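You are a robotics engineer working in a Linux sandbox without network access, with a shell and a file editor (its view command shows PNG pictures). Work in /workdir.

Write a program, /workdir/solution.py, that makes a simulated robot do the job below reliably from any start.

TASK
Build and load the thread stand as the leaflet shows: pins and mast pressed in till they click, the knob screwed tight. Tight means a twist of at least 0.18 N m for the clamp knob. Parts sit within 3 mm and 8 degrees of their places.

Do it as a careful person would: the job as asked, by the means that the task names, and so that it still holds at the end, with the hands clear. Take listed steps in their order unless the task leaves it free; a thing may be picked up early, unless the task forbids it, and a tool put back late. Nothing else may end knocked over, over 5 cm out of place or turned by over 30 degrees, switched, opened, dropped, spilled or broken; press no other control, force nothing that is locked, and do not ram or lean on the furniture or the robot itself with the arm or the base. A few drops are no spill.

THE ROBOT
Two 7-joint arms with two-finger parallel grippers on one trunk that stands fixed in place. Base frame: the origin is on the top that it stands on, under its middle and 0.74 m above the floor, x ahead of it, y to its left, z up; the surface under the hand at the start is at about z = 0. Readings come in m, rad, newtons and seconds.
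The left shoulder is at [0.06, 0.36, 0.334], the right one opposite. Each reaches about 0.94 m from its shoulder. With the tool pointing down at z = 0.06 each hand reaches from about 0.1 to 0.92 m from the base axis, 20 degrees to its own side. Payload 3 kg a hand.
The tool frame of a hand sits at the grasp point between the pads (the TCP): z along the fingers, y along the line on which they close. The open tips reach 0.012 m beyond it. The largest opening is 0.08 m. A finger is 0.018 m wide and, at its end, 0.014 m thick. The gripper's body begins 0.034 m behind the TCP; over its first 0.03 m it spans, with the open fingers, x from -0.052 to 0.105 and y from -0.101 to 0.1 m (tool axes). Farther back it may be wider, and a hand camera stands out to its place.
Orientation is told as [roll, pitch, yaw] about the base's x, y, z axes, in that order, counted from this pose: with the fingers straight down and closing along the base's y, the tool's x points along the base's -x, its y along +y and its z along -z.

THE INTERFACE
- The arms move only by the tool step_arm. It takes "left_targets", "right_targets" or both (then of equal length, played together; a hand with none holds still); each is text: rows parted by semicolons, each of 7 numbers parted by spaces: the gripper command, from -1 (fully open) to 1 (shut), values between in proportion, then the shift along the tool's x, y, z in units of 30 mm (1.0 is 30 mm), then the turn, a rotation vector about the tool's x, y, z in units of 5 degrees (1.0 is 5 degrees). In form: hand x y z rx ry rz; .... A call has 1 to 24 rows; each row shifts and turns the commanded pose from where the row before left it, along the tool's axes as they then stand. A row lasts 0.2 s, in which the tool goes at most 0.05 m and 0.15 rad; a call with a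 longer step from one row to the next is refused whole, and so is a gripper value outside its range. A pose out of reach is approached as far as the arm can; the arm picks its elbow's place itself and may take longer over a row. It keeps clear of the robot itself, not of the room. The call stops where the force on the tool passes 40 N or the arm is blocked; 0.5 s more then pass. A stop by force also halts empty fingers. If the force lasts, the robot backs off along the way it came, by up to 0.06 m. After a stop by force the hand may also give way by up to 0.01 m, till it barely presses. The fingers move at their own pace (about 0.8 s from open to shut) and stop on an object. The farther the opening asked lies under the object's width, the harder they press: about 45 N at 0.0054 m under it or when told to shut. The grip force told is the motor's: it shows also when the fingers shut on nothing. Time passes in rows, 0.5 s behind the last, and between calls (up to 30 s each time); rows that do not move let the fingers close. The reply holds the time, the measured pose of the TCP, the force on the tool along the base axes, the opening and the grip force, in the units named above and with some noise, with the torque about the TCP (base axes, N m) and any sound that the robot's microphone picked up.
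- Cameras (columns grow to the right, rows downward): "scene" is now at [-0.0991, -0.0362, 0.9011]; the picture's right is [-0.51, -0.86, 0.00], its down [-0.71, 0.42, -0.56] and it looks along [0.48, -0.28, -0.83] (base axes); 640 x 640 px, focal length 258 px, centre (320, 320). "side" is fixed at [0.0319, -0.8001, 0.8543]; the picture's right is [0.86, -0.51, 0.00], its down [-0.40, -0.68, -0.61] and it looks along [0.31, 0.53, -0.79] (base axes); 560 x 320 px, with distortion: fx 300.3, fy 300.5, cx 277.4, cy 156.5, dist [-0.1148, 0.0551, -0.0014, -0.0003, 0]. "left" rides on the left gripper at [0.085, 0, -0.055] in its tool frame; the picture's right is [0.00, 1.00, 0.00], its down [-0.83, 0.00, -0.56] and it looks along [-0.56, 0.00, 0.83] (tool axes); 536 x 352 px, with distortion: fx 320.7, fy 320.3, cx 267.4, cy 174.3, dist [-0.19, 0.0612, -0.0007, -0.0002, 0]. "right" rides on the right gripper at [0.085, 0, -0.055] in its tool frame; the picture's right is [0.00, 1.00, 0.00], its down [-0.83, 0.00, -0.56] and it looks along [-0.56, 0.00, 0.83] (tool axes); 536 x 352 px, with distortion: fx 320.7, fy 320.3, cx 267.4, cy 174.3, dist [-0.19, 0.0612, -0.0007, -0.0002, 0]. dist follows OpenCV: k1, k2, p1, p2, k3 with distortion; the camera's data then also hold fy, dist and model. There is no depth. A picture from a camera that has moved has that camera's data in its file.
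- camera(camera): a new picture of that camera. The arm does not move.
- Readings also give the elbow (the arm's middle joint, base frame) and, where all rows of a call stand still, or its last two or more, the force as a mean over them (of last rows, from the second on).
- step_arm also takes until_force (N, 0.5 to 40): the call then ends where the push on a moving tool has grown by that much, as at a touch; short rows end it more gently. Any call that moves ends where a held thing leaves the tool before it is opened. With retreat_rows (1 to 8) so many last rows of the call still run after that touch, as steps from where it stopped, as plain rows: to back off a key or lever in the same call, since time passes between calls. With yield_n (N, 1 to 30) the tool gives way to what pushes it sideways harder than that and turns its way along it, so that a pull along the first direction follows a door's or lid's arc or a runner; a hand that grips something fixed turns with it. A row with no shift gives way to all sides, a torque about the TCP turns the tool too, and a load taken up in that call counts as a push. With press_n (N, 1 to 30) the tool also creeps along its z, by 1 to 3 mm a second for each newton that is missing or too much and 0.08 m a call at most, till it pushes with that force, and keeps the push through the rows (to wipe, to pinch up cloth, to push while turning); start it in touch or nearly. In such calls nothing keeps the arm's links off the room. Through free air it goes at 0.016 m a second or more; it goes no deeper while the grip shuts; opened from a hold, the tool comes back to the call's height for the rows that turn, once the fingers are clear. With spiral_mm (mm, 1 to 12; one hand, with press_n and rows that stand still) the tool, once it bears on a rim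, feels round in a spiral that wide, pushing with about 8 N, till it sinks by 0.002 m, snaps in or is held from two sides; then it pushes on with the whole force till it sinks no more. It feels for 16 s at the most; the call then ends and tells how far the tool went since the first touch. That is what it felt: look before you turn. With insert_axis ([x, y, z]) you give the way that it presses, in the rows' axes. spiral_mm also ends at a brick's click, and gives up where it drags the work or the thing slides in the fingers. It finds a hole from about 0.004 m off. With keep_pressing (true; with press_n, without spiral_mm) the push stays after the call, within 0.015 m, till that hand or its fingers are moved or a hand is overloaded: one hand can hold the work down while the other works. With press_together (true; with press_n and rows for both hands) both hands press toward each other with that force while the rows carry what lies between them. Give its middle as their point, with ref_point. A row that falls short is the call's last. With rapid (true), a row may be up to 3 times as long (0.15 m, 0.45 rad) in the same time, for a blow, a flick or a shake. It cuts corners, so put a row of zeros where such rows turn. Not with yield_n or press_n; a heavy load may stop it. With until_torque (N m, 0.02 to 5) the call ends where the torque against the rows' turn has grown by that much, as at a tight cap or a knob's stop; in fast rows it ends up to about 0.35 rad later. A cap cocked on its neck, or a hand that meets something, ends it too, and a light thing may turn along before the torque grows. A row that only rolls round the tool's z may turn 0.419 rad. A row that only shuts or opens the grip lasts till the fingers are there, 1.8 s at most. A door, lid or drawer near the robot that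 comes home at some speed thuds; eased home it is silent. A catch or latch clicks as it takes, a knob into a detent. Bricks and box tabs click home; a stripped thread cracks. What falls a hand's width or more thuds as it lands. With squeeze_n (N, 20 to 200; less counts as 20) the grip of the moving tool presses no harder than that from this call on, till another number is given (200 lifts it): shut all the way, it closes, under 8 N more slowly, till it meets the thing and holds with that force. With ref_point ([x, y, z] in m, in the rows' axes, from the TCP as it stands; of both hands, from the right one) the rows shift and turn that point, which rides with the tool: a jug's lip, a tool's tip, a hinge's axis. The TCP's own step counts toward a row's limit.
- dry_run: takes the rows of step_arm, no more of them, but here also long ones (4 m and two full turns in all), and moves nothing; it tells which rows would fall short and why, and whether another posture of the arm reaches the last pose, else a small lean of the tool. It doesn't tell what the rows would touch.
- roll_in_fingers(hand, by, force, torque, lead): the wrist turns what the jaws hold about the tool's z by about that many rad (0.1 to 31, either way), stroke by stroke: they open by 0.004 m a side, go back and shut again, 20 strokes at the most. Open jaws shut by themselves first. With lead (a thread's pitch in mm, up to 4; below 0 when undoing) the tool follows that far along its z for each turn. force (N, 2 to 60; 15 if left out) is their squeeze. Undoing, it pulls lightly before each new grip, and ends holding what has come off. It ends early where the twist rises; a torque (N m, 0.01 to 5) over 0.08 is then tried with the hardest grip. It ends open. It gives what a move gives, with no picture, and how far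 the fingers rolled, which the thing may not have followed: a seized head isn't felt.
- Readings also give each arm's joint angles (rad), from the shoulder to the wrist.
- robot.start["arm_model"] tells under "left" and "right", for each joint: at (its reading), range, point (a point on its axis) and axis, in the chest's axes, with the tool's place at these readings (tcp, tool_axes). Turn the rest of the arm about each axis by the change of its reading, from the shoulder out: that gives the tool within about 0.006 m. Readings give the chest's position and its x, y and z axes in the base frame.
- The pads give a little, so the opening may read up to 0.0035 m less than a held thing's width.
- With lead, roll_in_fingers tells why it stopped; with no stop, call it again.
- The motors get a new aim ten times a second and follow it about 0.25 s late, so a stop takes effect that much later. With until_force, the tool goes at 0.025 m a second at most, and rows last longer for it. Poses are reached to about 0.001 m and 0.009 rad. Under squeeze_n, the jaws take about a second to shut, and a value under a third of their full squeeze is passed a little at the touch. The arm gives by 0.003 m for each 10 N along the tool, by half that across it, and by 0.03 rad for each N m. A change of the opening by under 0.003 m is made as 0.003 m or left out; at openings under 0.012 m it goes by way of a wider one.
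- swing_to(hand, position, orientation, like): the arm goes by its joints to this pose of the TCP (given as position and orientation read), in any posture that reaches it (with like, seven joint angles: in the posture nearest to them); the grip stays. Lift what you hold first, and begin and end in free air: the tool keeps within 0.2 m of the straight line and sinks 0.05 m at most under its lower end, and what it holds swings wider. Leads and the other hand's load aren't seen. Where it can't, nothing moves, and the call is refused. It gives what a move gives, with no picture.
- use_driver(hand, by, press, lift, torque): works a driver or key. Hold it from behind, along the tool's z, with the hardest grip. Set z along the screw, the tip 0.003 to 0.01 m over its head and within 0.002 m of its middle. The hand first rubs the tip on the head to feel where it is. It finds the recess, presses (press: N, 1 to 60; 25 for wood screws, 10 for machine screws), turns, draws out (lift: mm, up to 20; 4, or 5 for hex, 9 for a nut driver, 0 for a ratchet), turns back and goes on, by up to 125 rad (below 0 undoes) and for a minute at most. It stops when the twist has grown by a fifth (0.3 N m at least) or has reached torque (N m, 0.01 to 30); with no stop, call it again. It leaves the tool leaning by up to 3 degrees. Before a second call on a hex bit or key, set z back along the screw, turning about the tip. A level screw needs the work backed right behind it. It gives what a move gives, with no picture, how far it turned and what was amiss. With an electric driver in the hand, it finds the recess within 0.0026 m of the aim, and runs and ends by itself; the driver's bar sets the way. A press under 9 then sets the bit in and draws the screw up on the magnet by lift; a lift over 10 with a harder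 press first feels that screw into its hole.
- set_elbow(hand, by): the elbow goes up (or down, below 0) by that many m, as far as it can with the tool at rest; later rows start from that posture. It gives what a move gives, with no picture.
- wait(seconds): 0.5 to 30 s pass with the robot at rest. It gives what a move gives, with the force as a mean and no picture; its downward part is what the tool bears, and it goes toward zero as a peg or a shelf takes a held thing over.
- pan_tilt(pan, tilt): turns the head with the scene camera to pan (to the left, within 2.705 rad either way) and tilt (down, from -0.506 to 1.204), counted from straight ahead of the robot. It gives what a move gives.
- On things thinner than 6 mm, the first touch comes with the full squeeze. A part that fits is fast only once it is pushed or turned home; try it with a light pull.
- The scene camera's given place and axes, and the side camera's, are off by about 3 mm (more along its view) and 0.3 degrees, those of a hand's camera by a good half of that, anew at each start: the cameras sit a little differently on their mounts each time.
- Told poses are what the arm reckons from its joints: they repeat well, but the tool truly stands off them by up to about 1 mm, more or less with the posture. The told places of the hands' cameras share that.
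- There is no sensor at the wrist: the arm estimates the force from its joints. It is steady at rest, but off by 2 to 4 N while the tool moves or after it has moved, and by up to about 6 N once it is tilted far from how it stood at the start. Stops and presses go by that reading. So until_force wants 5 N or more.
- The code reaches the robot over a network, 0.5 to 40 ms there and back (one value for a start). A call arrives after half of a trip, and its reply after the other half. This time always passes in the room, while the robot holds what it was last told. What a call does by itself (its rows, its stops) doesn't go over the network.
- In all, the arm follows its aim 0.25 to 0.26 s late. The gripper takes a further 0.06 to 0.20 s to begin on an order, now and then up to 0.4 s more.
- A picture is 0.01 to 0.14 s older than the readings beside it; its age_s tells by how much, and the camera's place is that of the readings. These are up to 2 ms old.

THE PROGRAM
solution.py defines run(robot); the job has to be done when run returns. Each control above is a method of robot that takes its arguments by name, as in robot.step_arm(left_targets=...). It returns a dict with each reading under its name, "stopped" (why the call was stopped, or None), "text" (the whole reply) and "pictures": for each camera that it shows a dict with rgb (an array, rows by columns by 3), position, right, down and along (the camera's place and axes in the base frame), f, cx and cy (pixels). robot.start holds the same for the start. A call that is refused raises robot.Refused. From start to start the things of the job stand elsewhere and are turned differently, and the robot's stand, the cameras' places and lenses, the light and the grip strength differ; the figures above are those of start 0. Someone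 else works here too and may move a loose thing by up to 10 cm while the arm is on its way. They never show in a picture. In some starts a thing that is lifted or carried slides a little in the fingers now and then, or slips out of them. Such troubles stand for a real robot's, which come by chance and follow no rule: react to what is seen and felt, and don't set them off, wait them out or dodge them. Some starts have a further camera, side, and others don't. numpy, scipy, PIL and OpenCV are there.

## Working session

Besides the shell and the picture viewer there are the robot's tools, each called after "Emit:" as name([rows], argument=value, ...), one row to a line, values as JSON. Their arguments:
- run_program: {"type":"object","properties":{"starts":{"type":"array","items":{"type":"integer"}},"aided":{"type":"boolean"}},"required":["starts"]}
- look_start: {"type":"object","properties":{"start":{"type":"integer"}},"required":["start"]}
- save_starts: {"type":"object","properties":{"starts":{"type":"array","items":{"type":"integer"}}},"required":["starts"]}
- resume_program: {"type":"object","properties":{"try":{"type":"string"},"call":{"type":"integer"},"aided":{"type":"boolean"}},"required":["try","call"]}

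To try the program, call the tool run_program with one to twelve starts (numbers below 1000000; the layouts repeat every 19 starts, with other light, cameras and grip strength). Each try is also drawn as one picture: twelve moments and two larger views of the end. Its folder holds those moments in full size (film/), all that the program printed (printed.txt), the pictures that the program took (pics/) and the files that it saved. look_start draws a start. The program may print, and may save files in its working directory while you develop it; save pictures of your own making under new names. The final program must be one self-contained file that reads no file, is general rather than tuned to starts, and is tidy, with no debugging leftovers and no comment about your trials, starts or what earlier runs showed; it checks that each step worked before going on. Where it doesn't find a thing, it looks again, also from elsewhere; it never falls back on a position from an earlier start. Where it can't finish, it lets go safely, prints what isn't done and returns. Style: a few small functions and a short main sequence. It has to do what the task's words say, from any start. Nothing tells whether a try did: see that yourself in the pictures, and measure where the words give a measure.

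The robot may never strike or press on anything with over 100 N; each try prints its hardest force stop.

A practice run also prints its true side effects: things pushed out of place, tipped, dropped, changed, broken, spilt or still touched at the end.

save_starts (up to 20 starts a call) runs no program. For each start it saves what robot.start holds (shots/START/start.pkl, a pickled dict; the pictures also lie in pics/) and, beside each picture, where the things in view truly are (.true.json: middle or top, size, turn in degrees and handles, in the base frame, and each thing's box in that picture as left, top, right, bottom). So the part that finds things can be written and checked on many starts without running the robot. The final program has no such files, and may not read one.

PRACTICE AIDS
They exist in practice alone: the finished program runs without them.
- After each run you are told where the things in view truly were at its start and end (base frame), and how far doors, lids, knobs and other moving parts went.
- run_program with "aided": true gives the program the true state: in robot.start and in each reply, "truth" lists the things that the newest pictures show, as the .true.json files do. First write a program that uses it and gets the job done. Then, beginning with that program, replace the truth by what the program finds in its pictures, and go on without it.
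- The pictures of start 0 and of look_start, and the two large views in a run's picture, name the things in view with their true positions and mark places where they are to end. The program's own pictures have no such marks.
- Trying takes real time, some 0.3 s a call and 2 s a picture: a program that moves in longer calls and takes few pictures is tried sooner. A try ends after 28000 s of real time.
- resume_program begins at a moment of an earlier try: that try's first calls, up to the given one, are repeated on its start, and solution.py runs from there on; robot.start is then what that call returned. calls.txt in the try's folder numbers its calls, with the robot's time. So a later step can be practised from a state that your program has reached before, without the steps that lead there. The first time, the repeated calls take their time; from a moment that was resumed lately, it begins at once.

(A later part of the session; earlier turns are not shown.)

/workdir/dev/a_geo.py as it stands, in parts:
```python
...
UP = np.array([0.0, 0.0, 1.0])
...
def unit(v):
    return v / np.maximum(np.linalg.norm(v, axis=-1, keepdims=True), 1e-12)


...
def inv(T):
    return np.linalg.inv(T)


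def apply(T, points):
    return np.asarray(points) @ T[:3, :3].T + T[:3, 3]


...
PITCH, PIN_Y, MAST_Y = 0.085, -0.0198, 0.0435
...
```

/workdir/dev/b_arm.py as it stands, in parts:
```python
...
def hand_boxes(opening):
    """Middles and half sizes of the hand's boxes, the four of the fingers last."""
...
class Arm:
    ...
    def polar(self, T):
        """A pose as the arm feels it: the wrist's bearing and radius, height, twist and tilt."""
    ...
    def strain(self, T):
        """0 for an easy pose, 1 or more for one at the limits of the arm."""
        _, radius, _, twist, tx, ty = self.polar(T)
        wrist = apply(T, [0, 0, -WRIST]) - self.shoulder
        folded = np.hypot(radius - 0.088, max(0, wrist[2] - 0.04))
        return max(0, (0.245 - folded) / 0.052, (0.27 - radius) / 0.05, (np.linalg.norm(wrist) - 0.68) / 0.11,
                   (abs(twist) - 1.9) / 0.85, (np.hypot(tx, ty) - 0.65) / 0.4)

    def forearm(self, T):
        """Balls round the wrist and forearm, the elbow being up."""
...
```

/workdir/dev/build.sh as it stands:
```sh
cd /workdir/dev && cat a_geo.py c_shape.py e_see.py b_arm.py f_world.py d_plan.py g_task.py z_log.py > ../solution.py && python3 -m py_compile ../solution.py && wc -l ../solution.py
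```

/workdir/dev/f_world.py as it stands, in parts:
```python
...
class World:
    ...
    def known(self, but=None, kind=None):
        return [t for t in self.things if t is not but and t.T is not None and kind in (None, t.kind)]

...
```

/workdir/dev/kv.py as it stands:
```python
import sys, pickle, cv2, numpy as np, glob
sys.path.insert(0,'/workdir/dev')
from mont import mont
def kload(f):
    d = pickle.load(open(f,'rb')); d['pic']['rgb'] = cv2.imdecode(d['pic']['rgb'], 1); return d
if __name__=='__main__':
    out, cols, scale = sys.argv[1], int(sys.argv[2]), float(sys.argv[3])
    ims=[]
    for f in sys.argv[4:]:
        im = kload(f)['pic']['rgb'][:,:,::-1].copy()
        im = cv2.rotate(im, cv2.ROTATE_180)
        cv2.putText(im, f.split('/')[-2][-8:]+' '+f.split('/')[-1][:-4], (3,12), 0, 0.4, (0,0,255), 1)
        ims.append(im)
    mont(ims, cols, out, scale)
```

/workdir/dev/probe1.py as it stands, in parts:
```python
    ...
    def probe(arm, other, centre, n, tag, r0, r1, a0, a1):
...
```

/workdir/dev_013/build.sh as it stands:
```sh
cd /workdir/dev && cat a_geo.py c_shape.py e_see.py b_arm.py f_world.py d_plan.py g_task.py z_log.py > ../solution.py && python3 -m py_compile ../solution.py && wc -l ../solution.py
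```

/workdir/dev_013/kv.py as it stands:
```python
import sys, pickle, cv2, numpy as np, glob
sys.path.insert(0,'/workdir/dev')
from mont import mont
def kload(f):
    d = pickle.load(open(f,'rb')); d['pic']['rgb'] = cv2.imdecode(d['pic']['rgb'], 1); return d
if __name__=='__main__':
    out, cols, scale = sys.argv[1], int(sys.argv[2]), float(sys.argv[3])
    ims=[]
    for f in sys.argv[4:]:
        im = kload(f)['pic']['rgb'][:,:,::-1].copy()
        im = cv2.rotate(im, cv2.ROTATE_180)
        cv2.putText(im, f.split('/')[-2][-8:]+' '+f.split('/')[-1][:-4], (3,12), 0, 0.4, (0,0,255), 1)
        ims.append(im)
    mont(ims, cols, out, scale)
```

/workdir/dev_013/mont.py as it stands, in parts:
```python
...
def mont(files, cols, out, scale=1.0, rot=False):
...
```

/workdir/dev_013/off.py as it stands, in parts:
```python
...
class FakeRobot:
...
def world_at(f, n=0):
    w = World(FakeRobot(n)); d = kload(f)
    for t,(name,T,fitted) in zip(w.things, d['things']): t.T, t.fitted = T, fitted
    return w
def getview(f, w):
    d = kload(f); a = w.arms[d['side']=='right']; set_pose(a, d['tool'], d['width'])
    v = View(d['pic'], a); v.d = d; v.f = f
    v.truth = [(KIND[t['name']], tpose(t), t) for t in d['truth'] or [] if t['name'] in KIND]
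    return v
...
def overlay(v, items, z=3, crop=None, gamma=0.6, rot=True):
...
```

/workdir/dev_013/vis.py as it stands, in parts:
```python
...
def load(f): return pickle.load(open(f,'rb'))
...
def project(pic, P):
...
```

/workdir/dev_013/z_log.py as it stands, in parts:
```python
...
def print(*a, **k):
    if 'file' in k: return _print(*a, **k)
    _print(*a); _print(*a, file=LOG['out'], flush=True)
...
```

View /workdir/v/room.png

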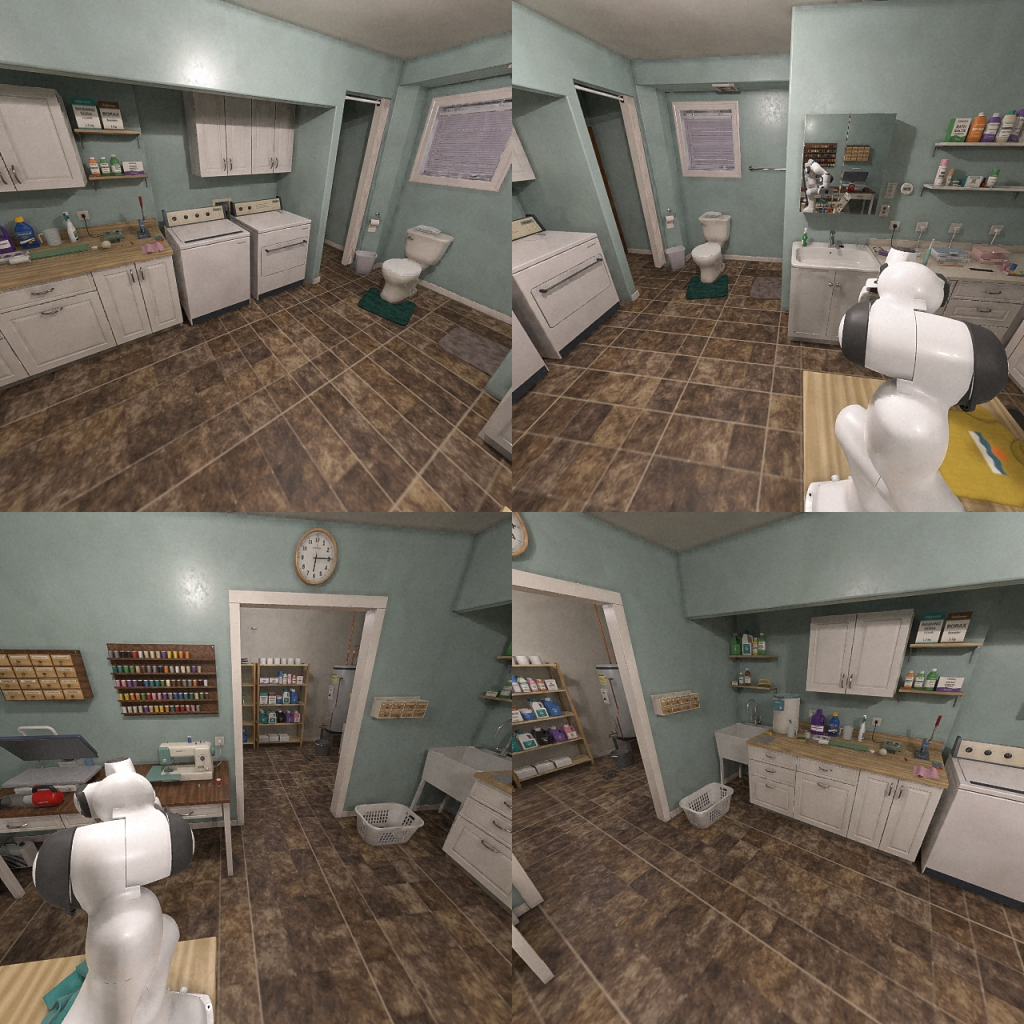

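View /workdir/start0/pics/000_scene.png

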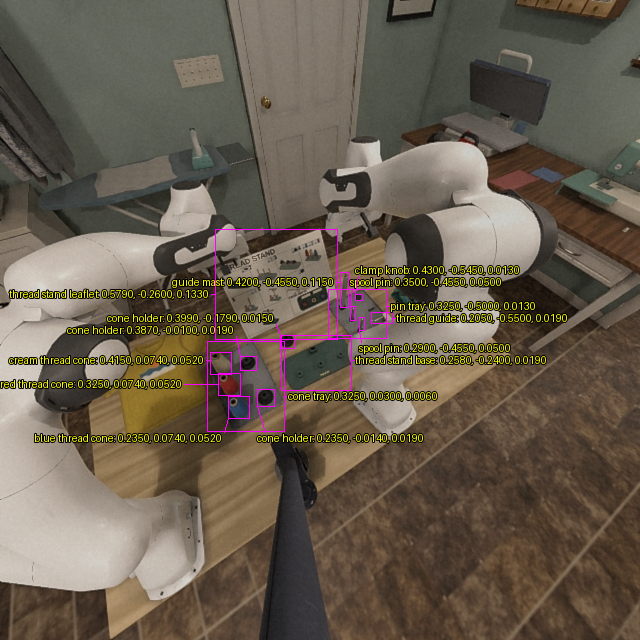

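```bash
cd /workdir; cat > dev/t_probe.py <<'E'
exec(open('/workdir/dev/off.py').read())
from scipy.optimize import minimize
d=pickle.load(open('/workdir/runs/015_start127/probe.pkl','rb'))
w=World(FakeRobot(13)); L,R=w.arms
print(L.shoulder,R.shoulder, d[0]['q'],d[0]['elbow'],d[-1]['q'],d[-1]['elbow'])
middle,half=hand_boxes(0.08)
def hand_d(T,P):
    local=(P-T[:3,3])@T[:3,:3]
    return np.linalg.norm(np.maximum(np.abs(local[:,None]-middle)-half,0),axis=2).min(1)
def fore_d(T,P):
    f=L.forearm(T); return (cdist(P,f[:,:3])-f[:,3]).min(1)
rows=[r for r in d if r['tag'].startswith('other')]
y=np.array(['short' in r['text'] for r in rows])
F=[]
for r in rows:
    s=R.shoulder; b=r['q'][0]; ax=np.array([-np.sin(b),np.cos(b),0]); e=np.array(r['elbow'])
    e2=e-0.0825*unit(np.cross(ax,unit(e-s)))
    sets=[np.linspace([*s[:2],0.0],[*s[:2],0.1],5),np.linspace([*s[:2],0.1],s,8),np.linspace(s-0.06*ax,s+0.06*ax,5),np.linspace(s,e2,10),np.array([s]),np.linspace(s-0.06*ax-0.1*UP,s-0.06*ax,4),np.linspace(s+0.06*ax-0.1*UP,s+0.06*ax,4)]
    F.append([[hand_d(r['T'],P).min(),fore_d(r['T'],P).min()] for P in sets])
F=np.array(F)
def pred(p,idx): return np.minimum((F[:,idx,0]-p[:len(idx)]).min(1),(F[:,idx,1]-p[:len(idx)]-p[-1]).min(1))
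for idx in ([0,1,4],[0,1,2],[0,1,2,3],[0,1,3,4],[0,1,2,3,5,6]):
    res=minimize(lambda p: np.logaddexp(0,np.where(y,1,-1)*pred(p,idx)/0.005).mean(),[0.08]*len(idx)+[0],method='Powell')
    m=pred(res.x,idx)
    print(idx,res.x.round(3),'loss %.3f'%res.fun,'errors',((m<0)!=y).sum(),'fail margin',np.sort(m[y])[-8:].round(3),'ok margin',np.sort(m[~y])[:8].round(3))
print('own')
own=[r for r in d if r['tag'] in('own',)]
for r in sorted(own,key=lambda r:L.strain(r['T'])):
    s=L.shoulder
    if 'short' in r['text']:
        P=np.linspace([*s[:2],0.0],s,12); b=L.polar(r['T'])[0]; ax=np.array([-np.sin(b),np.cos(b),0])
        print('%.2f'%L.strain(r['T']),L.polar(r['T']).round(2),'col %.3f lobes %.3f'%(hand_d(r['T'],P).min(),hand_d(r['T'],np.linspace(s-0.06*ax,s+0.06*ax,5)).min()),r['text'][40:110])
ok=[r for r in own if 'short' not in r['text']]
print(np.histogram([L.strain(r['T']) for r in ok],np.arange(0,2.4,.2))[0])
print(np.sort([hand_d(r['T'],np.linspace([*s[:2],0.0],s,12)).min() for r in ok])[:20].round(3))
print('pole')
P=np.linspace((-0.02,0,0),(-0.02,0,0.8),30)
for r in d:
    if r['tag']=='pole' and ('short' in r['text'] or hand_d(r['T'],P).min()<0.05): print(hand_d(r['T'],P).min().round(3),fore_d(r['T'],P).min().round(3),r['T'][:3,3].round(2),r['text'][:90])
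E
python3 dev/t_probe.py
```

```text
[0.0601 0.36   0.3341] [ 0.0601 -0.36    0.3341] [-0.51, -0.305, -0.73, 2.241, -0.225, 1.141, 0.178] [0.0011, -0.3899, 0.654] [-0.771, 0.0, -1.131, 1.892, 0.003, 1.248, -0.002] [0.033, -0.438, 0.6499]
[0, 1, 4] [-0.873  0.111 -2.102 -4.187] loss 0.401 errors 86 fail margin [0.026 0.028 0.028 0.03  0.034 0.04  0.08  0.146] ok margin [-0.062 -0.039 -0.035 -0.033 -0.032 -0.025 -0.024 -0.023]
[0, 1, 2] [ 0.098 -4.107  0.075 -0.029] loss 0.214 errors 51 fail margin [0.011 0.012 0.015 0.016 0.018 0.037 0.093 0.156] ok margin [-0.036 -0.028 -0.024 -0.021 -0.021 -0.015 -0.008 -0.007]
[0, 1, 2, 3] [ 0.1   -4.107  0.071  0.11  -4.187] loss 0.236 errors 49 fail margin [0.016 0.016 0.017 0.035 0.041 0.054 0.091 0.154] ok margin [-0.031 -0.03  -0.025 -0.023 -0.019 -0.019 -0.016 -0.011]
[0, 1, 3, 4] [-0.873  0.092  0.118 -2.102 -4.187] loss 0.285 errors 55 fail margin [0.019 0.021 0.027 0.033 0.041 0.042 0.098 0.164] ok margin [-0.044 -0.038 -0.032 -0.03  -0.028 -0.026 -0.023 -0.018]
[0, 1, 2, 3, 5, 6] [ 0.096 -4.089 -4.107 -4.107 -2.065  0.068 -4.187] loss 0.358 errors 77 fail margin [0.022 0.023 0.025 0.04  0.047 0.055 0.083 0.158] ok margin [-0.056 -0.051 -0.037 -0.026 -0.026 -0.025 -0.024 -0.023]
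own
0.46 [-1.41  0.31  0.02  0.94  0.    0.  ] col 0.192 lobes 0.253 : the arm would meet the robot's body; short by 0.027 m and 0.017 rad;
1.45 [0.25 0.26 0.15 1.89 0.   0.  ] col 0.151 lobes 0.153 : the arm would meet the robot's body; short by 0.012 m and 0.087 rad;
1.59 [-0.03  0.25  0.15 -1.8   0.    0.  ] col 0.182 lobes 0.170 : the arm would meet the robot's body; short by 0.037 m and 0.087 rad;
1.62 [-0.28  0.25  0.15 -0.7  -0.   -0.6 ] col 0.146 lobes 0.154 : joint 4 at its end (1 is at the shoulder); short by 0.011 m and 0.01
1.63 [-1.24  0.25  0.15  2.47  0.    0.  ] col 0.143 lobes 0.144 : joint 2, 4 at its end (1 is at the shoulder); short by 0.011 m and 0
1.64 [-0.08  0.25  0.09 -2.36  0.    0.  ] col 0.195 lobes 0.198 : joint 4, 7 at its end (1 is at the shoulder); short by 0.04 m and 0.
1.64 [-0.56  0.25  0.15 -1.07  0.   -0.3 ] col 0.134 lobes 0.138 : joint 4 at its end (1 is at the shoulder); short by 0.015 m and 0.03
1.65 [-0.64  0.19  0.3  -2.17 -0.    0.3 ] col 0.174 lobes 0.170 : joint 2, 4 at its end (1 is at the shoulder); short by 0.006 m and 0
1.66 [-0.03  0.25  0.09 -1.43  0.    0.  ] col 0.149 lobes 0.167 : the arm would meet the robot's body; short by 0.022 m and 0.035 rad;
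1.67 [-0.84  0.25  0.15  0.06  0.    0.6 ] col 0.090 lobes 0.125 : joint 2, 4 at its end (1 is at the shoulder); short by 0.013 m and 0
1.70 [-1.26  0.24  0.09 -1.75  0.    0.  ] col 0.173 lobes 0.175 : joint 4 at its end (1 is at the shoulder); short by 0.02 m and 0.105
1.71 [ 0.29  0.24  0.15 -2.04  0.   -0.6 ] col 0.102 lobes 0.151 : joint 4, 7 at its end (1 is at the shoulder); short by 0.01 m and 0.
1.75 [-1.04  0.24  0.15  0.12  0.    0.3 ] col 0.123 lobes 0.134 : joint 2, 4 at its end (1 is at the shoulder); short by 0.017 m and 0
1.75 [-0.89  0.24  0.15 -1.81 -0.   -0.6 ] col 0.092 lobes 0.139 : the arm would meet the robot's body; short by 0.004 m and 0.017 rad;
1.76 [-1.77  0.21  0.3  -0.3   0.    0.6 ] col 0.079 lobes 0.060 : the arm would meet the robot's body; short by 0.009 m and 0.052 rad;
1.76 [-0.22  0.24  0.15  1.42 -0.    0.6 ] col 0.087 lobes 0.111 : the arm would meet the robot's body; short by 0.004 m and 0.017 rad;
1.78 [-1.38  0.23  0.24 -0.86 -0.    0.3 ] col 0.122 lobes 0.122 : joint 2, 4 at its end (1 is at the shoulder); short by 0.01 m and 0.
1.80 [-1.49  0.24  0.15 -0.55  0.    0.3 ] col 0.129 lobes 0.130 : joint 2, 4 at its end (1 is at the shoulder); short by 0.023 m and 0
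1.80 [-0.67  0.24  0.15  0.19 -0.    0.6 ] col 0.087 lobes 0.105 : joint 2, 4 at its end (1 is at the shoulder); short by 0.021 m and 0
1.82 [-1.21  0.22  0.24  1.51 -0.   -0.3 ] col 0.159 lobes 0.150 : joint 2, 4 at its end (1 is at the shoulder); short by 0.013 m and 0
1.86 [-0.73  0.24  0.15  1.71  0.    0.3 ] col 0.107 lobes 0.128 : joint 2, 4 at its end (1 is at the shoulder); short by 0.014 m and 0
1.86 [ 0.11  0.22  0.24 -2.32  0.    0.  ] col 0.162 lobes 0.163 : joint 2, 4 at its end (1 is at the shoulder); short by 0.011 m and 0
1.88 [ 0.17  0.24  0.02  0.8  -0.    0.3 ] col 0.077 lobes 0.208 : the arm would meet the robot's body; short by 0.024 m and 0.087 rad;
1.90 [ 0.41  0.23  0.09  1.46 -0.    0.3 ] col 0.115 lobes 0.157 : the arm would meet the robot's body; short by 0.041 m and 0.262 rad;
1.90 [ 0.6   0.23  0.15  2.28 -0.    0.6 ] col 0.130 lobes 0.132 : joint 4 at its end (1 is at the shoulder); short by 0.016 m and 0.26
1.93 [0.23 0.21 0.24 0.23 0.   0.  ] col 0.113 lobes 0.104 : the arm would meet the robot's body; short by 0.043 m and 0.14 rad; 
1.93 [-0.83  0.23  0.09 -2.39  0.    0.  ] col 0.179 lobes 0.181 : joint 4, 7 at its end (1 is at the shoulder); short by 0.048 m and 0
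1.94 [-1.19  0.19  0.3   1.38  0.   -0.6 ] col 0.161 lobes 0.160 : joint 2, 4 at its end (1 is at the shoulder); short by 0.02 m and 0.
1.94 [-0.5   0.21  0.24 -0.07  0.    0.  ] col 0.120 lobes 0.112 : joint 2, 4 at its end (1 is at the shoulder); short by 0.012 m and 0
1.98 [-0.61  0.23  0.15  0.06 -0.    0.6 ] col 0.074 lobes 0.112 : the arm would meet the robot's body; short by 0.041 m and 0.052 rad;
2.00 [0.24 0.23 0.15 1.32 0.   0.6 ] col 0.080 lobes 0.092 : the arm would meet the robot's body; short by 0.031 m and 0.192 rad;
2.02 [-0.44  0.22  0.24 -1.34 -0.    0.6 ] col 0.147 lobes 0.136 : the arm would meet the robot's body; short by 0.028 m and 0.122 rad;
2.04 [-1.24  0.2   0.24  0.72  0.    0.  ] col 0.088 lobes 0.088 : joint 2, 4 at its end (1 is at the shoulder); short by 0.019 m and 0
2.04 [-1.34  0.2   0.24 -2.3   0.    0.  ] col 0.151 lobes 0.151 : joint 2, 4 at its end (1 is at the shoulder); short by 0.019 m and 0
2.05 [-0.05  0.23  0.09  0.52  0.    0.  ] col 0.110 lobes 0.165 : joint 4 at its end (1 is at the shoulder); short by 0.061 m and 0.17
2.09 [-1.1   0.22  0.15  0.39 -0.    0.3 ] col 0.084 lobes 0.105 : joint 2, 4 at its end (1 is at the shoulder); short by 0.037 m and 0
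2.11 [0.15 0.22 0.09 0.3  0.   0.  ] col 0.118 lobes 0.156 : the arm would meet the robot's body; short by 0.08 m and 0.209 rad; 
2.12 [-0.56  0.2   0.24  0.89  0.    0.  ] col 0.082 lobes 0.083 : the arm would meet the robot's body; short by 0.023 m and 0.087 rad;
2.13 [0.19 0.16 0.3  1.33 0.   0.  ] col 0.073 lobes 0.059 : the arm would meet the robot's body; short by 0.031 m and 0.175 rad;
2.13 [-0.25  0.2   0.24  1.37 -0.    0.3 ] col 0.095 lobes 0.065 : the arm would meet the robot's body; short by 0.031 m and 0.175 rad;
2.14 [-0.02  0.2   0.24  1.75  0.    0.  ] col 0.100 lobes 0.095 : the arm would meet the robot's body; short by 0.034 m and 0.227 rad;
2.17 [-0.03  0.22  0.15  2.41  0.    0.  ] col 0.116 lobes 0.117 : the arm would meet the robot's body; short by 0.056 m and 0.436 rad;
2.18 [-0.75  0.22  0.15  1.99  0.    0.6 ] col 0.102 lobes 0.110 : joint 4 at its end (1 is at the shoulder); short by 0.029 m and 0.17
2.18 [-1.03  0.22  0.15 -2.16 -0.   -0.3 ] col 0.118 lobes 0.147 : joint 4, 7 at its end (1 is at the shoulder); short by 0.042 m and 0
2.19 [-1.17  0.22  0.09  0.32  0.    0.  ] col 0.114 lobes 0.152 : joint 4 at its end (1 is at the shoulder); short by 0.059 m and 0.0 
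2.19 [ 0.38  0.22  0.09  0.16  0.   -0.3 ] col 0.133 lobes 0.133 : joint 4 at its end (1 is at the shoulder); short by 0.057 m and 0.15
2.19 [-0.63  0.22  0.15  2.47  0.    0.  ] col 0.114 lobes 0.115 : joint 2, 4 at its end (1 is at the shoulder); short by 0.041 m and 0
2.20 [-1.35  0.19  0.24 -0.68  0.    0.  ] col 0.089 lobes 0.088 : joint 2, 4 at its end (1 is at the shoulder); short by 0.029 m and 0
[144  43  40  36  25  15  35  32  18   8   6]
[0.062 0.064 0.069 0.07  0.083 0.085 0.087 0.088 0.09  0.09  0.091 0.092
 0.093 0.095 0.096 0.098 0.098 0.1   0.1   0.103]
pole
0.012 0.045 [0.11 0.02 0.3 ] every row is in reach
0.125 -0.007 [ 0.12 -0.18  0.37] left hand would fall short: row 2 (row 2: the arm would meet the other arm; short by 0.004
0.158 0.011 [ 0.1  -0.15  0.09] left hand would fall short: row 3 (row 3: the arm would meet the other arm; short by 0.013
0.1 -0.016 [ 0.12 -0.1   0.24] left hand would fall short: row 2 (row 2: the arm would meet the other arm; short by 0.034
0.026 0.021 [ 0.11 -0.02  0.24] every row is in reach
0.014 0.073 [ 0.15 -0.03  0.24] every row is in reach
0.029 0.008 [0.11 0.04 0.37] every row is in reach
0.026 -0.045 [ 0.1  -0.08  0.15] left hand would fall short: row 3 (row 3: the arm would meet the robot's body; short by 0.
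0.142 -0.026 [ 0.11 -0.16  0.15] left hand would fall short: row 3 (row 3: the arm would meet the other arm; short by 0.105
0.023 -0.039 [ 0.12 -0.01  0.37] every row is in reach
0.037 0.006 [ 0.12 -0.06  0.15] every row is in reach
0.036 0.114 [0.16 0.06 0.3 ] every row is in reach
0.028 0.009 [ 0.11 -0.03  0.09] every row is in reach
0.0 0.05 [ 0.12 -0.04  0.09] left hand would fall short: row 3 (row 3: the arm would meet the robot's body; short by 0.
0.141 0.07 [ 0.12 -0.17  0.37] left hand would fall short: row 3 (row 3: the arm would meet the other arm; short by 0.011
0.03 0.048 [ 0.15 -0.04  0.3 ] every row is in reach
0.103 -0.014 [ 0.16 -0.1   0.24] left hand would fall short: row 3 (row 3: the arm would meet the other arm; short by 0.019
0.029 0.05 [0.11 0.02 0.3 ] every row is in reach
0.021 0.0 [0.11 0.08 0.24] every row is in reach
0.043 0.078 [0.15 0.01 0.37] every row is in reach
0.05 0.085 [0.14 0.01 0.37] every row is in reach
0.023 -0.0 [ 0.13 -0.08  0.37] every row is in reach
0.045 0.056 [0.13 0.02 0.15] every row is in reach
0.029 0.051 [ 0.11 -0.    0.02] every row is in reach
0.072 -0.032 [ 0.13 -0.16  0.3 ] left hand would fall short: row 3 (row 3: the arm would meet the other arm; short by 0.067
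0.028 0.048 [0.21 0.04 0.24] every row is in reach
0.028 -0.02 [ 0.12 -0.1   0.3 ] every row is in reach
0.108 -0.009 [ 0.16 -0.11  0.15] left hand would fall short: row 2 (row 2: the arm would meet the other arm; short by 0.056
0.043 0.063 [0.13 0.03 0.3 ] every row is in reach
```

```bash
cd /workdir; for s in 132 121 128 114 122 123; do echo == $s; grep -n -A14 "== mast" runs/014_start$s/log.txt | cut -c1-170 | head -24; done
```

```text
== 132
102:[ 657] == mast right cost 0.0495 direct [0.28, 0.37, 0.2, 0.5, 0.0, -0.0] [1.12, 0.34, 0.2, 1.15, 0.0, 0.0]
103-[ 664]   see k064 mast 0.52  [0.4188, -0.2539, 0.004] yaw 89.5 tilt 0.7 err [-1.1, -0.2, -0.0]
104-[ 675]   see k065 base 0.44  [0.2124, -0.006, 0.0] yaw 175.6 tilt 0.0 err [-1.6, 0.0, -0.0]
105-[ 680] down [-0.0003, 0.0001, 0.0013]
106-[ 683] step_arm ['heard: snap']
107-[ 686]   see k066 mast 0.54  [0.2096, -0.0493, 0.012] yaw 174.1 tilt 0.0 err [-0.4, 0.7, -0.0]
108-[ 686] == guide right cost 1.9685 direct [0.01, 0.36, 0.03, -0.8, -0.01, 0.55] [0.82, 0.41, 0.23, -1.68, 0.0, 0.55]
109-[ 693]   see k067 guide 0.78  [0.2891, -0.3573, 0.0107] yaw -179.8 tilt 1.1 err [-0.9, 0.6, -1.7]
110-[ 706]   see k069 mast 0.41  [0.2087, -0.0499, 0.012] yaw 175.6 tilt 0.0 err [-1.3, 0.1, -0.0]
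111-[ 711] down [0.0008, 0.0006, -0.0011]
112-[ 713]   see k070 guide 0.79  [0.2086, -0.0495, 0.2099] yaw 175.4 tilt 1.3 err [-0.9, 0.3, -1.6]
113-[ 713] == knob right cost 1.2811 direct [0.04, 0.37, 0.02, -0.83, 0.0, 0.0] [1.12, 0.34, 0.25, 0.11, 0.0, 0.0]
114-[ 718]   see k071 knob 0.48  [0.428, -0.3442, 0.004] yaw 0.0 tilt 0.0 err [-2.0, 0.8, 0.0]
115-[ 729]   see k072 guide 0.78  [0.2094, -0.049, 0.2112] yaw 175.6 tilt 1.0 err [-0.2, 1.0, -1.2]
116-[ 737] down [0.0001, -0.0001, 0.0037]
== 121
69:[ 408] == mast left cost 0.0075 direct [-0.96, 0.63, 0.2, 0.18, -0.0, 0.0] [-0.93, 0.39, 0.2, -0.08, 0.0, 0.0]
70-[ 412]   see k042 mast 0.49  [0.42, -0.1556, 0.004] yaw 89.9 tilt 0.2 err [-0.0, -0.9, -0.0]
71-[ 420]   see k043 base 0.33 NO  [0.2505, 0.0586, 0.0] yaw -102.4 tilt 0.0 err [0.5, -1.4, -0.0]
72-mast: the base is no longer where it was
73-[ 420] RETRY
74-[ 428] down [-0.0002, -0.0008, -0.0001]
75-[ 464]   see k052 base 0.74  [0.2509, 0.0587, 0.0] yaw -102.4 tilt 0.0 err [0.9, -1.3, -0.0]
76-[ 464]   see k052 tray 0.54  [0.3258, 0.3298, 0.0] yaw 0.7 tilt 0.0 err [0.8, -0.2, 0.0]
77-[ 464]   see k052 tray 0.54  [0.3258, -0.2014, 0.0] yaw 0.2 tilt 0.0 err [0.8, -1.4, -7.0]
78-[ 464]   see k052 leaflet 0.65  [0.4951, 0.033, 0.0] yaw -0.9 tilt 0.0 err [2.6, 2.5, 0.0]
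79-[ 464]   see k052 rack 0.54 ['0.16'] [0.3249, -0.2009, 0.0] yaw -0.1 tilt 0.0 err [-0.1, -0.9, 0.0]
80-[ 464]   see k052 guide 0.80  [0.508, 0.1438, 0.0] yaw 89.6 tilt 22.9 err [259.3, 391.2, 0.2]
81-[ 464]   see k052 knob 0.61  [0.43, -0.246, 0.004] yaw 0.0 tilt 0.0 err [-0.0, -1.0, 0.0]
82-[ 464]   see k052 mast 0.28 ['0.09'] [0.4226, -0.1554, 0.004] yaw 88.7 tilt 1.4 err [-0.7, -0.1, -0.0]
83:[ 464] == mast right cost 0.0222 direct [0.51, 0.43, 0.2, 0.26, 0.02, 0.0] [1.05, 0.47, 0.2, -0.48, 0.0, 0.0]
84-[ 474]   see k053 mast 0.40  [0.4241, -0.1557, 0.004] yaw 86.0 tilt 2.1 err [2.2, -1.0, -0.1]
85-[ 484]   see k054 base 0.19 NO  [0.2509, 0.0591, 0.0] yaw -102.4 tilt 0.0 err [0.9, -0.9, -0.0]
86-mast: the base is no longer where it was
87-[ 484] RETRY
88-[ 494] down [0.0008, 0.0004, 0.0079]
89-[ 542]   see k063 base 0.73  [0.2508, 0.0588, 0.0] yaw -102.5 tilt 0.0 err [0.8, -1.2, -0.0]
90-[ 542]   see k063 tray 0.61  [0.326, 0.3312, 0.0] yaw 0.1 tilt 0.0 err [1.0, 1.2, 0.0]
91-[ 542]   see k063 tray 0.54  [0.3306, -0.1985, 0.0] yaw -1.2 tilt 0.0 err [0.6, -3.5, -7.0]
92-[ 542]   see k063 leaflet 0.71  [0.4954, 0.0331, 0.0] yaw -0.8 tilt 0.0 err [2.9, 2.7, -0.0]
== 128
86:[ 523] == mast right cost 1.0846 direct [0.18, 0.37, 0.2, 0.6, 0.0, 0.3] [1.2, 0.29, 0.2, 0.08, -0.0, 0.3]
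87-[ 528]   see k054 mast 0.50  [0.4209, -0.3555, 0.004] yaw 89.2 tilt 0.2 err [1.2, -0.7, -0.0]
88-[ 540]   see k055 base 0.46  [0.2306, -0.1287, 0.0] yaw 118.2 tilt 0.0 err [0.6, 0.3, -0.0]
89-[ 547] down [0.0001, -0.0007, 0.0255]
90-[ 567] step_arm ['heard: snap', 'stopped in row 1 (right hand): the force on the tool changed by as much as was asked; the commanded pose now l']
91-[ 567] down [0.0002, -0.0017, -0.0005]
92-[ 570]   see k056 mast 0.40  [0.192, -0.1488, 0.012] yaw 120.6 tilt 0.0 err [1.0, 1.2, -0.0]
93-[ 570] == guide right cost 1.3529 direct [-0.44, 0.35, 0.03, -1.1, 0.03, 0.48] [1.27, 0.3, 0.23, 0.01, -0.0, 0.55]
94-[ 577]   see k057 guide 0.81  [0.3235, -0.4535, 0.0113] yaw -43.8 tilt 4.6 err [0.3, -1.0, -0.0]
95-[ 592]   see k059 mast 0.16 NO  [0.1917, -0.149, 0.012] yaw 117.5 tilt 0.0 err [0.7, 1.0, -0.0]
96-guide: the mast is no longer where it was
97-[ 592] RETRY
98-[ 605] down [0.0007, 0.0003, 0.0004]
99-[ 651]   see k068 base 0.60  [0.2302, -0.129, 0.0] yaw 118.6 tilt 0.0 err [1.2, 0.0, -0.0]
100-[ 651]   see k068 tray 0.64  [0.3272, -0.4027, 0.0] yaw -0.1 tilt 0.0 err [2.2, -2.7, -7.0]
== 114
87:[ 405] == mast right cost 0.6068 direct [-0.1, 0.36, 0.2, 0.9, -0.0, 0.3] [0.63, 0.3, 0.2, 0.1, 0.0, 0.3]
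88-[ 438]   see k044 mast 0.47  [0.4202, -0.4564, 0.004] yaw 89.2 tilt 0.1 err [0.2, -1.2, -0.0]
89-[ 449]   see k045 base 0.54  [0.2588, -0.2415, 0.0] yaw -93.3 tilt 0.0 err [0.8, -1.5, -0.0]
90-[ 454] down [0.0006, 0.0008, 0.0013]
91-[ 457] step_arm ['heard: snap']
92-[ 460]   see k046 mast 0.43  [0.3024, -0.2452, 0.012] yaw 85.8 tilt 0.0 err [0.4, -2.2, -0.0]
93-[ 460] == guide right cost 2.3032 direct [-0.64, 0.36, 0.02, -0.19, -0.06, 0.54] [0.81, 0.36, 0.23, -0.08, 0.0, 0.55]
94-[ 464]   see k047 guide 0.79  [0.2036, -0.5807, 0.0128] yaw 179.0 tilt 1.7 err [-0.1, -0.7, -0.1]
95-guide: it is no longer where it was
96-[ 464] RETRY
97-[ 509]   see k056 base 0.66  [0.259, -0.2408, 0.0] yaw -93.0 tilt 0.0 err [0.0, -0.8, -0.0]
98-[ 509]   see k056 tray 0.59  [0.3251, 0.0298, 0.0] yaw -179.9 tilt 0.0 err [0.1, -0.2, -0.0]
99-[ 509]   see k056 tray 0.57  [0.3263, -0.5011, 0.0] yaw -0.3 tilt 0.0 err [1.3, -1.1, -7.0]
100-[ 509]   see k056 leaflet 0.11 NO  [0.4831, -0.2607, 0.0] yaw -2.6 tilt 0.0 err [0.5, -5.1, -0.0]
101-[ 509]   see k056 leaflet 0.12 NO  [0.0689, -0.2591, 0.0] yaw -0.2 tilt 0.0 err [-413.6, 0.6, -0.0]
== 122
105:[ 613] == mast left cost 0.0282 direct [-1.0, 0.67, 0.2, 0.22, -0.0, 0.0] [-1.11, 0.44, 0.2, -0.66, 0.0, 0.0]
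106-[ 616]   see k069 mast 0.54  [0.4199, -0.2025, 0.004] yaw 88.5 tilt 0.6 err [0.4, 1.5, -0.0]
107-[ 625]   see k070 base 0.40  [0.2287, 0.0046, 0.0] yaw -146.7 tilt 0.0 err [-0.3, 0.6, -0.0]
108-[ 630] down [0.0006, -0.0006, 0.0013]
109-[ 633] step_arm ['heard: snap']
110-[ 636]   see k071 mast 0.51  [0.2524, -0.0322, 0.012] yaw 33.9 tilt 0.0 err [-0.6, -0.2, -0.0]
111-guide: no way to carry the guide
112-[ 636] RETRY
113-[ 667]   see k077 base 0.66  [0.2287, 0.0052, 0.0] yaw -146.7 tilt 0.0 err [-0.3, 1.2, -0.0]
114-[ 667]   see k077 tray 0.60  [0.3258, -0.2471, 0.0] yaw -0.1 tilt 0.0 err [0.8, 1.9, -7.0]
115-[ 667]   see k077 tray 0.62  [0.3252, 0.2824, 0.0] yaw -0.3 tilt 0.0 err [0.2, 2.4, -0.0]
116-[ 667]   see k077 leaflet 0.71  [0.4885, 0.0014, 0.0] yaw 0.4 tilt 0.0 err [3.0, 4.1, -0.0]
117-[ 667]   see k077 rack 0.58 ['0.16'] [0.3252, -0.2479, 0.0] yaw 0.0 tilt 0.0 err [0.2, 1.1, 0.0]
118-[ 667]   see k077 guide 0.74  [0.5005, 0.1042, -0.0008] yaw 90.6 tilt 27.7 err [299.3, 401.3, 2.5]
119-[ 667]   see k077 knob 0.63  [0.43, -0.2932, 0.004] yaw 0.0 tilt 0.0 err [-0.0, 1.8, 0.0]
== 123
73:[ 457] == mast right cost 0.6701 direct [-0.06, 0.38, 0.2, 0.71, -0.0, 0.6] [0.41, 0.33, 0.2, -1.32, 0.0, 0.6]
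74-[ 462]   see k042 mast 0.40  [0.4234, -0.4984, 0.004] yaw 83.2 tilt 0.5 err [0.3, 0.7, -0.0]
75-[ 473]   see k043 base 0.47  [0.2497, -0.1705, 0.0] yaw 171.9 tilt 0.0 err [-0.3, 1.5, -0.0]
76-[ 477] down [-0.0001, 0.0002, 0.0259]
77-[ 495] down [0.0005, -0.0026, 0.0254]
78-[ 502] down [-0.0002, -0.0003, 0.0254]
79-[ 520] down [0.0027, 0.0055, 0.0254]
80-mast: it does not go in
81-[ 521] RETRY
82-[ 530] down [0.0009, 0.0018, 0.0129]
83-[ 538] step_arm ['the right tool went since the first touch: [0.0008, -0.001, -0.0193]', 'stopped in row 5 (right hand): it sank and bears again, or is held from two s
84-[ 538] down [0.0014, 0.0005, -0.0065]
85-[ 581]   see k052 base 0.67  [0.2498, -0.1715, 0.0] yaw 171.8 tilt 0.0 err [-0.2, 0.5, -0.0]
86-[ 581]   see k052 tray 0.57  [0.3256, 0.031, 0.0] yaw -180.0 tilt 0.0 err [0.6, 1.0, 0.0]
87-[ 581]   see k052 tray 0.44  [0.3237, -0.533, 0.0] yaw 172.6 tilt 0.0 err [0.7, -0.0, -7.0]
--
93:[ 581] == mast right cost 1.3727 direct [-0.07, 0.38, 0.2, 0.7, -0.0, 0.59] [0.4, 0.33, 0.2, -1.33, -0.0, 0.6]
94-[ 591]   see k053 mast 0.45  [0.4233, -0.499, 0.004] yaw 82.2 tilt 0.6 err [-0.7, 0.8, -0.0]
95-[ 606]   see k054 base 0.52  [0.2499, -0.1716, 0.0] yaw 172.0 tilt 0.0 err [-0.1, 0.4, -0.0]
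96-[ 612] down [-0.0002, -0.0004, 0.025]
97-[ 632] down [0.0011, -0.0026, 0.0011]
98-[ 635] step_arm ['heard: snap']
99-[ 639]   see k055 mast 0.50  [0.2428, -0.2155, 0.012] yaw -7.4 tilt 0.0 err [-1.2, 0.5, 0.0]
100-[ 639] == guide right cost 2.8669 VIA [0.32     0.006997 0.004   ] [-0.65, 0.34, 0.02, -0.38, -0.07, 0.29] [1.21, 0.39, 0.02, 1.14, 0.0, 0.3]
```

```bash
cd /workdir; cat > dev/t8.py <<'E'
exec(open('/workdir/dev/off.py').read())
ims=[]
for f in ['014_start132/k065','014_start121/k043','014_start128/k055','014_start114/k045','014_start122/k070','014_start123/k043']:
    f='/workdir/runs/'+f+'.pkl'; w=world_at(f); v=getview(f,w); v.arm.mount=v.d['mount']
    m=w.known(kind='mast')[0]
    uv=v.project(apply(inv(v.pose)@m.T,[0,0,0]))
    im=overlay(v,[],z=3,rot=False); im2=overlay(v,[(m.shape,m.T),(w.base.shape,w.base.T,(0,255,0))],z=3,rot=False)
    x,y=(uv*3).astype(int); y0=max(0,y-150)
    ims+= [cv2.rotate(i[y0:y0+500,x-160:x+160],cv2.ROTATE_180) for i in (im,im2)]
    tr=[T for k,T,_ in v.truth if k=='mast']
    print(f[-18:],m.T[:3,3].round(4),tr[0][:3,3].round(4) if tr else None,w.base.T@[0,MAST_Y,0,1],[T@[0,MAST_Y,0,1] for k,T,_ in v.truth if k=='base'])
mont(ims,6,'/workdir/v/mastfoot.png',0.9)
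E
python3 dev/t8.py
```

```text
_start132/k065.pkl [ 0.2116 -0.048   0.0603] [ 0.211 -0.048  0.06 ] [ 0.20967934 -0.04924123  0.          1.        ] [array([ 0.21020873, -0.04933447,  0.        ,  1.        ])]
_start121/k043.pkl [0.2931 0.0498 0.0605] [0.293 0.051 0.061] [0.29264689 0.0491885  0.         1.        ] [array([0.29254942, 0.05095584, 0.        , 1.        ])]
_start128/k055.pkl [ 0.1946 -0.1477  0.0597] [ 0.194 -0.148  0.06 ] [ 0.19257242 -0.14921826  0.          1.        ] [array([ 0.19159178, -0.14942201,  0.        ,  1.        ])]
_start114/k045.pkl [ 0.3017 -0.2426  0.0617] [ 0.302 -0.241  0.061] [ 0.302042   -0.24305997  0.          1.        ] [array([ 0.30144038, -0.24227661,  0.        ,  1.        ])]
_start122/k070.pkl [ 0.2513 -0.0323  0.0605] [ 0.251 -0.033  0.061] [ 0.25245032 -0.03183378  0.          1.        ] [array([ 0.2526918 , -0.03248217,  0.        ,  1.        ])]
_start123/k043.pkl [ 0.2418 -0.2152  0.0609] [ 0.242 -0.216  0.061] [ 0.2436808 -0.2150045  0.         1.       ] [array([ 0.24394597, -0.21507666,  0.        ,  1.        ])]
```

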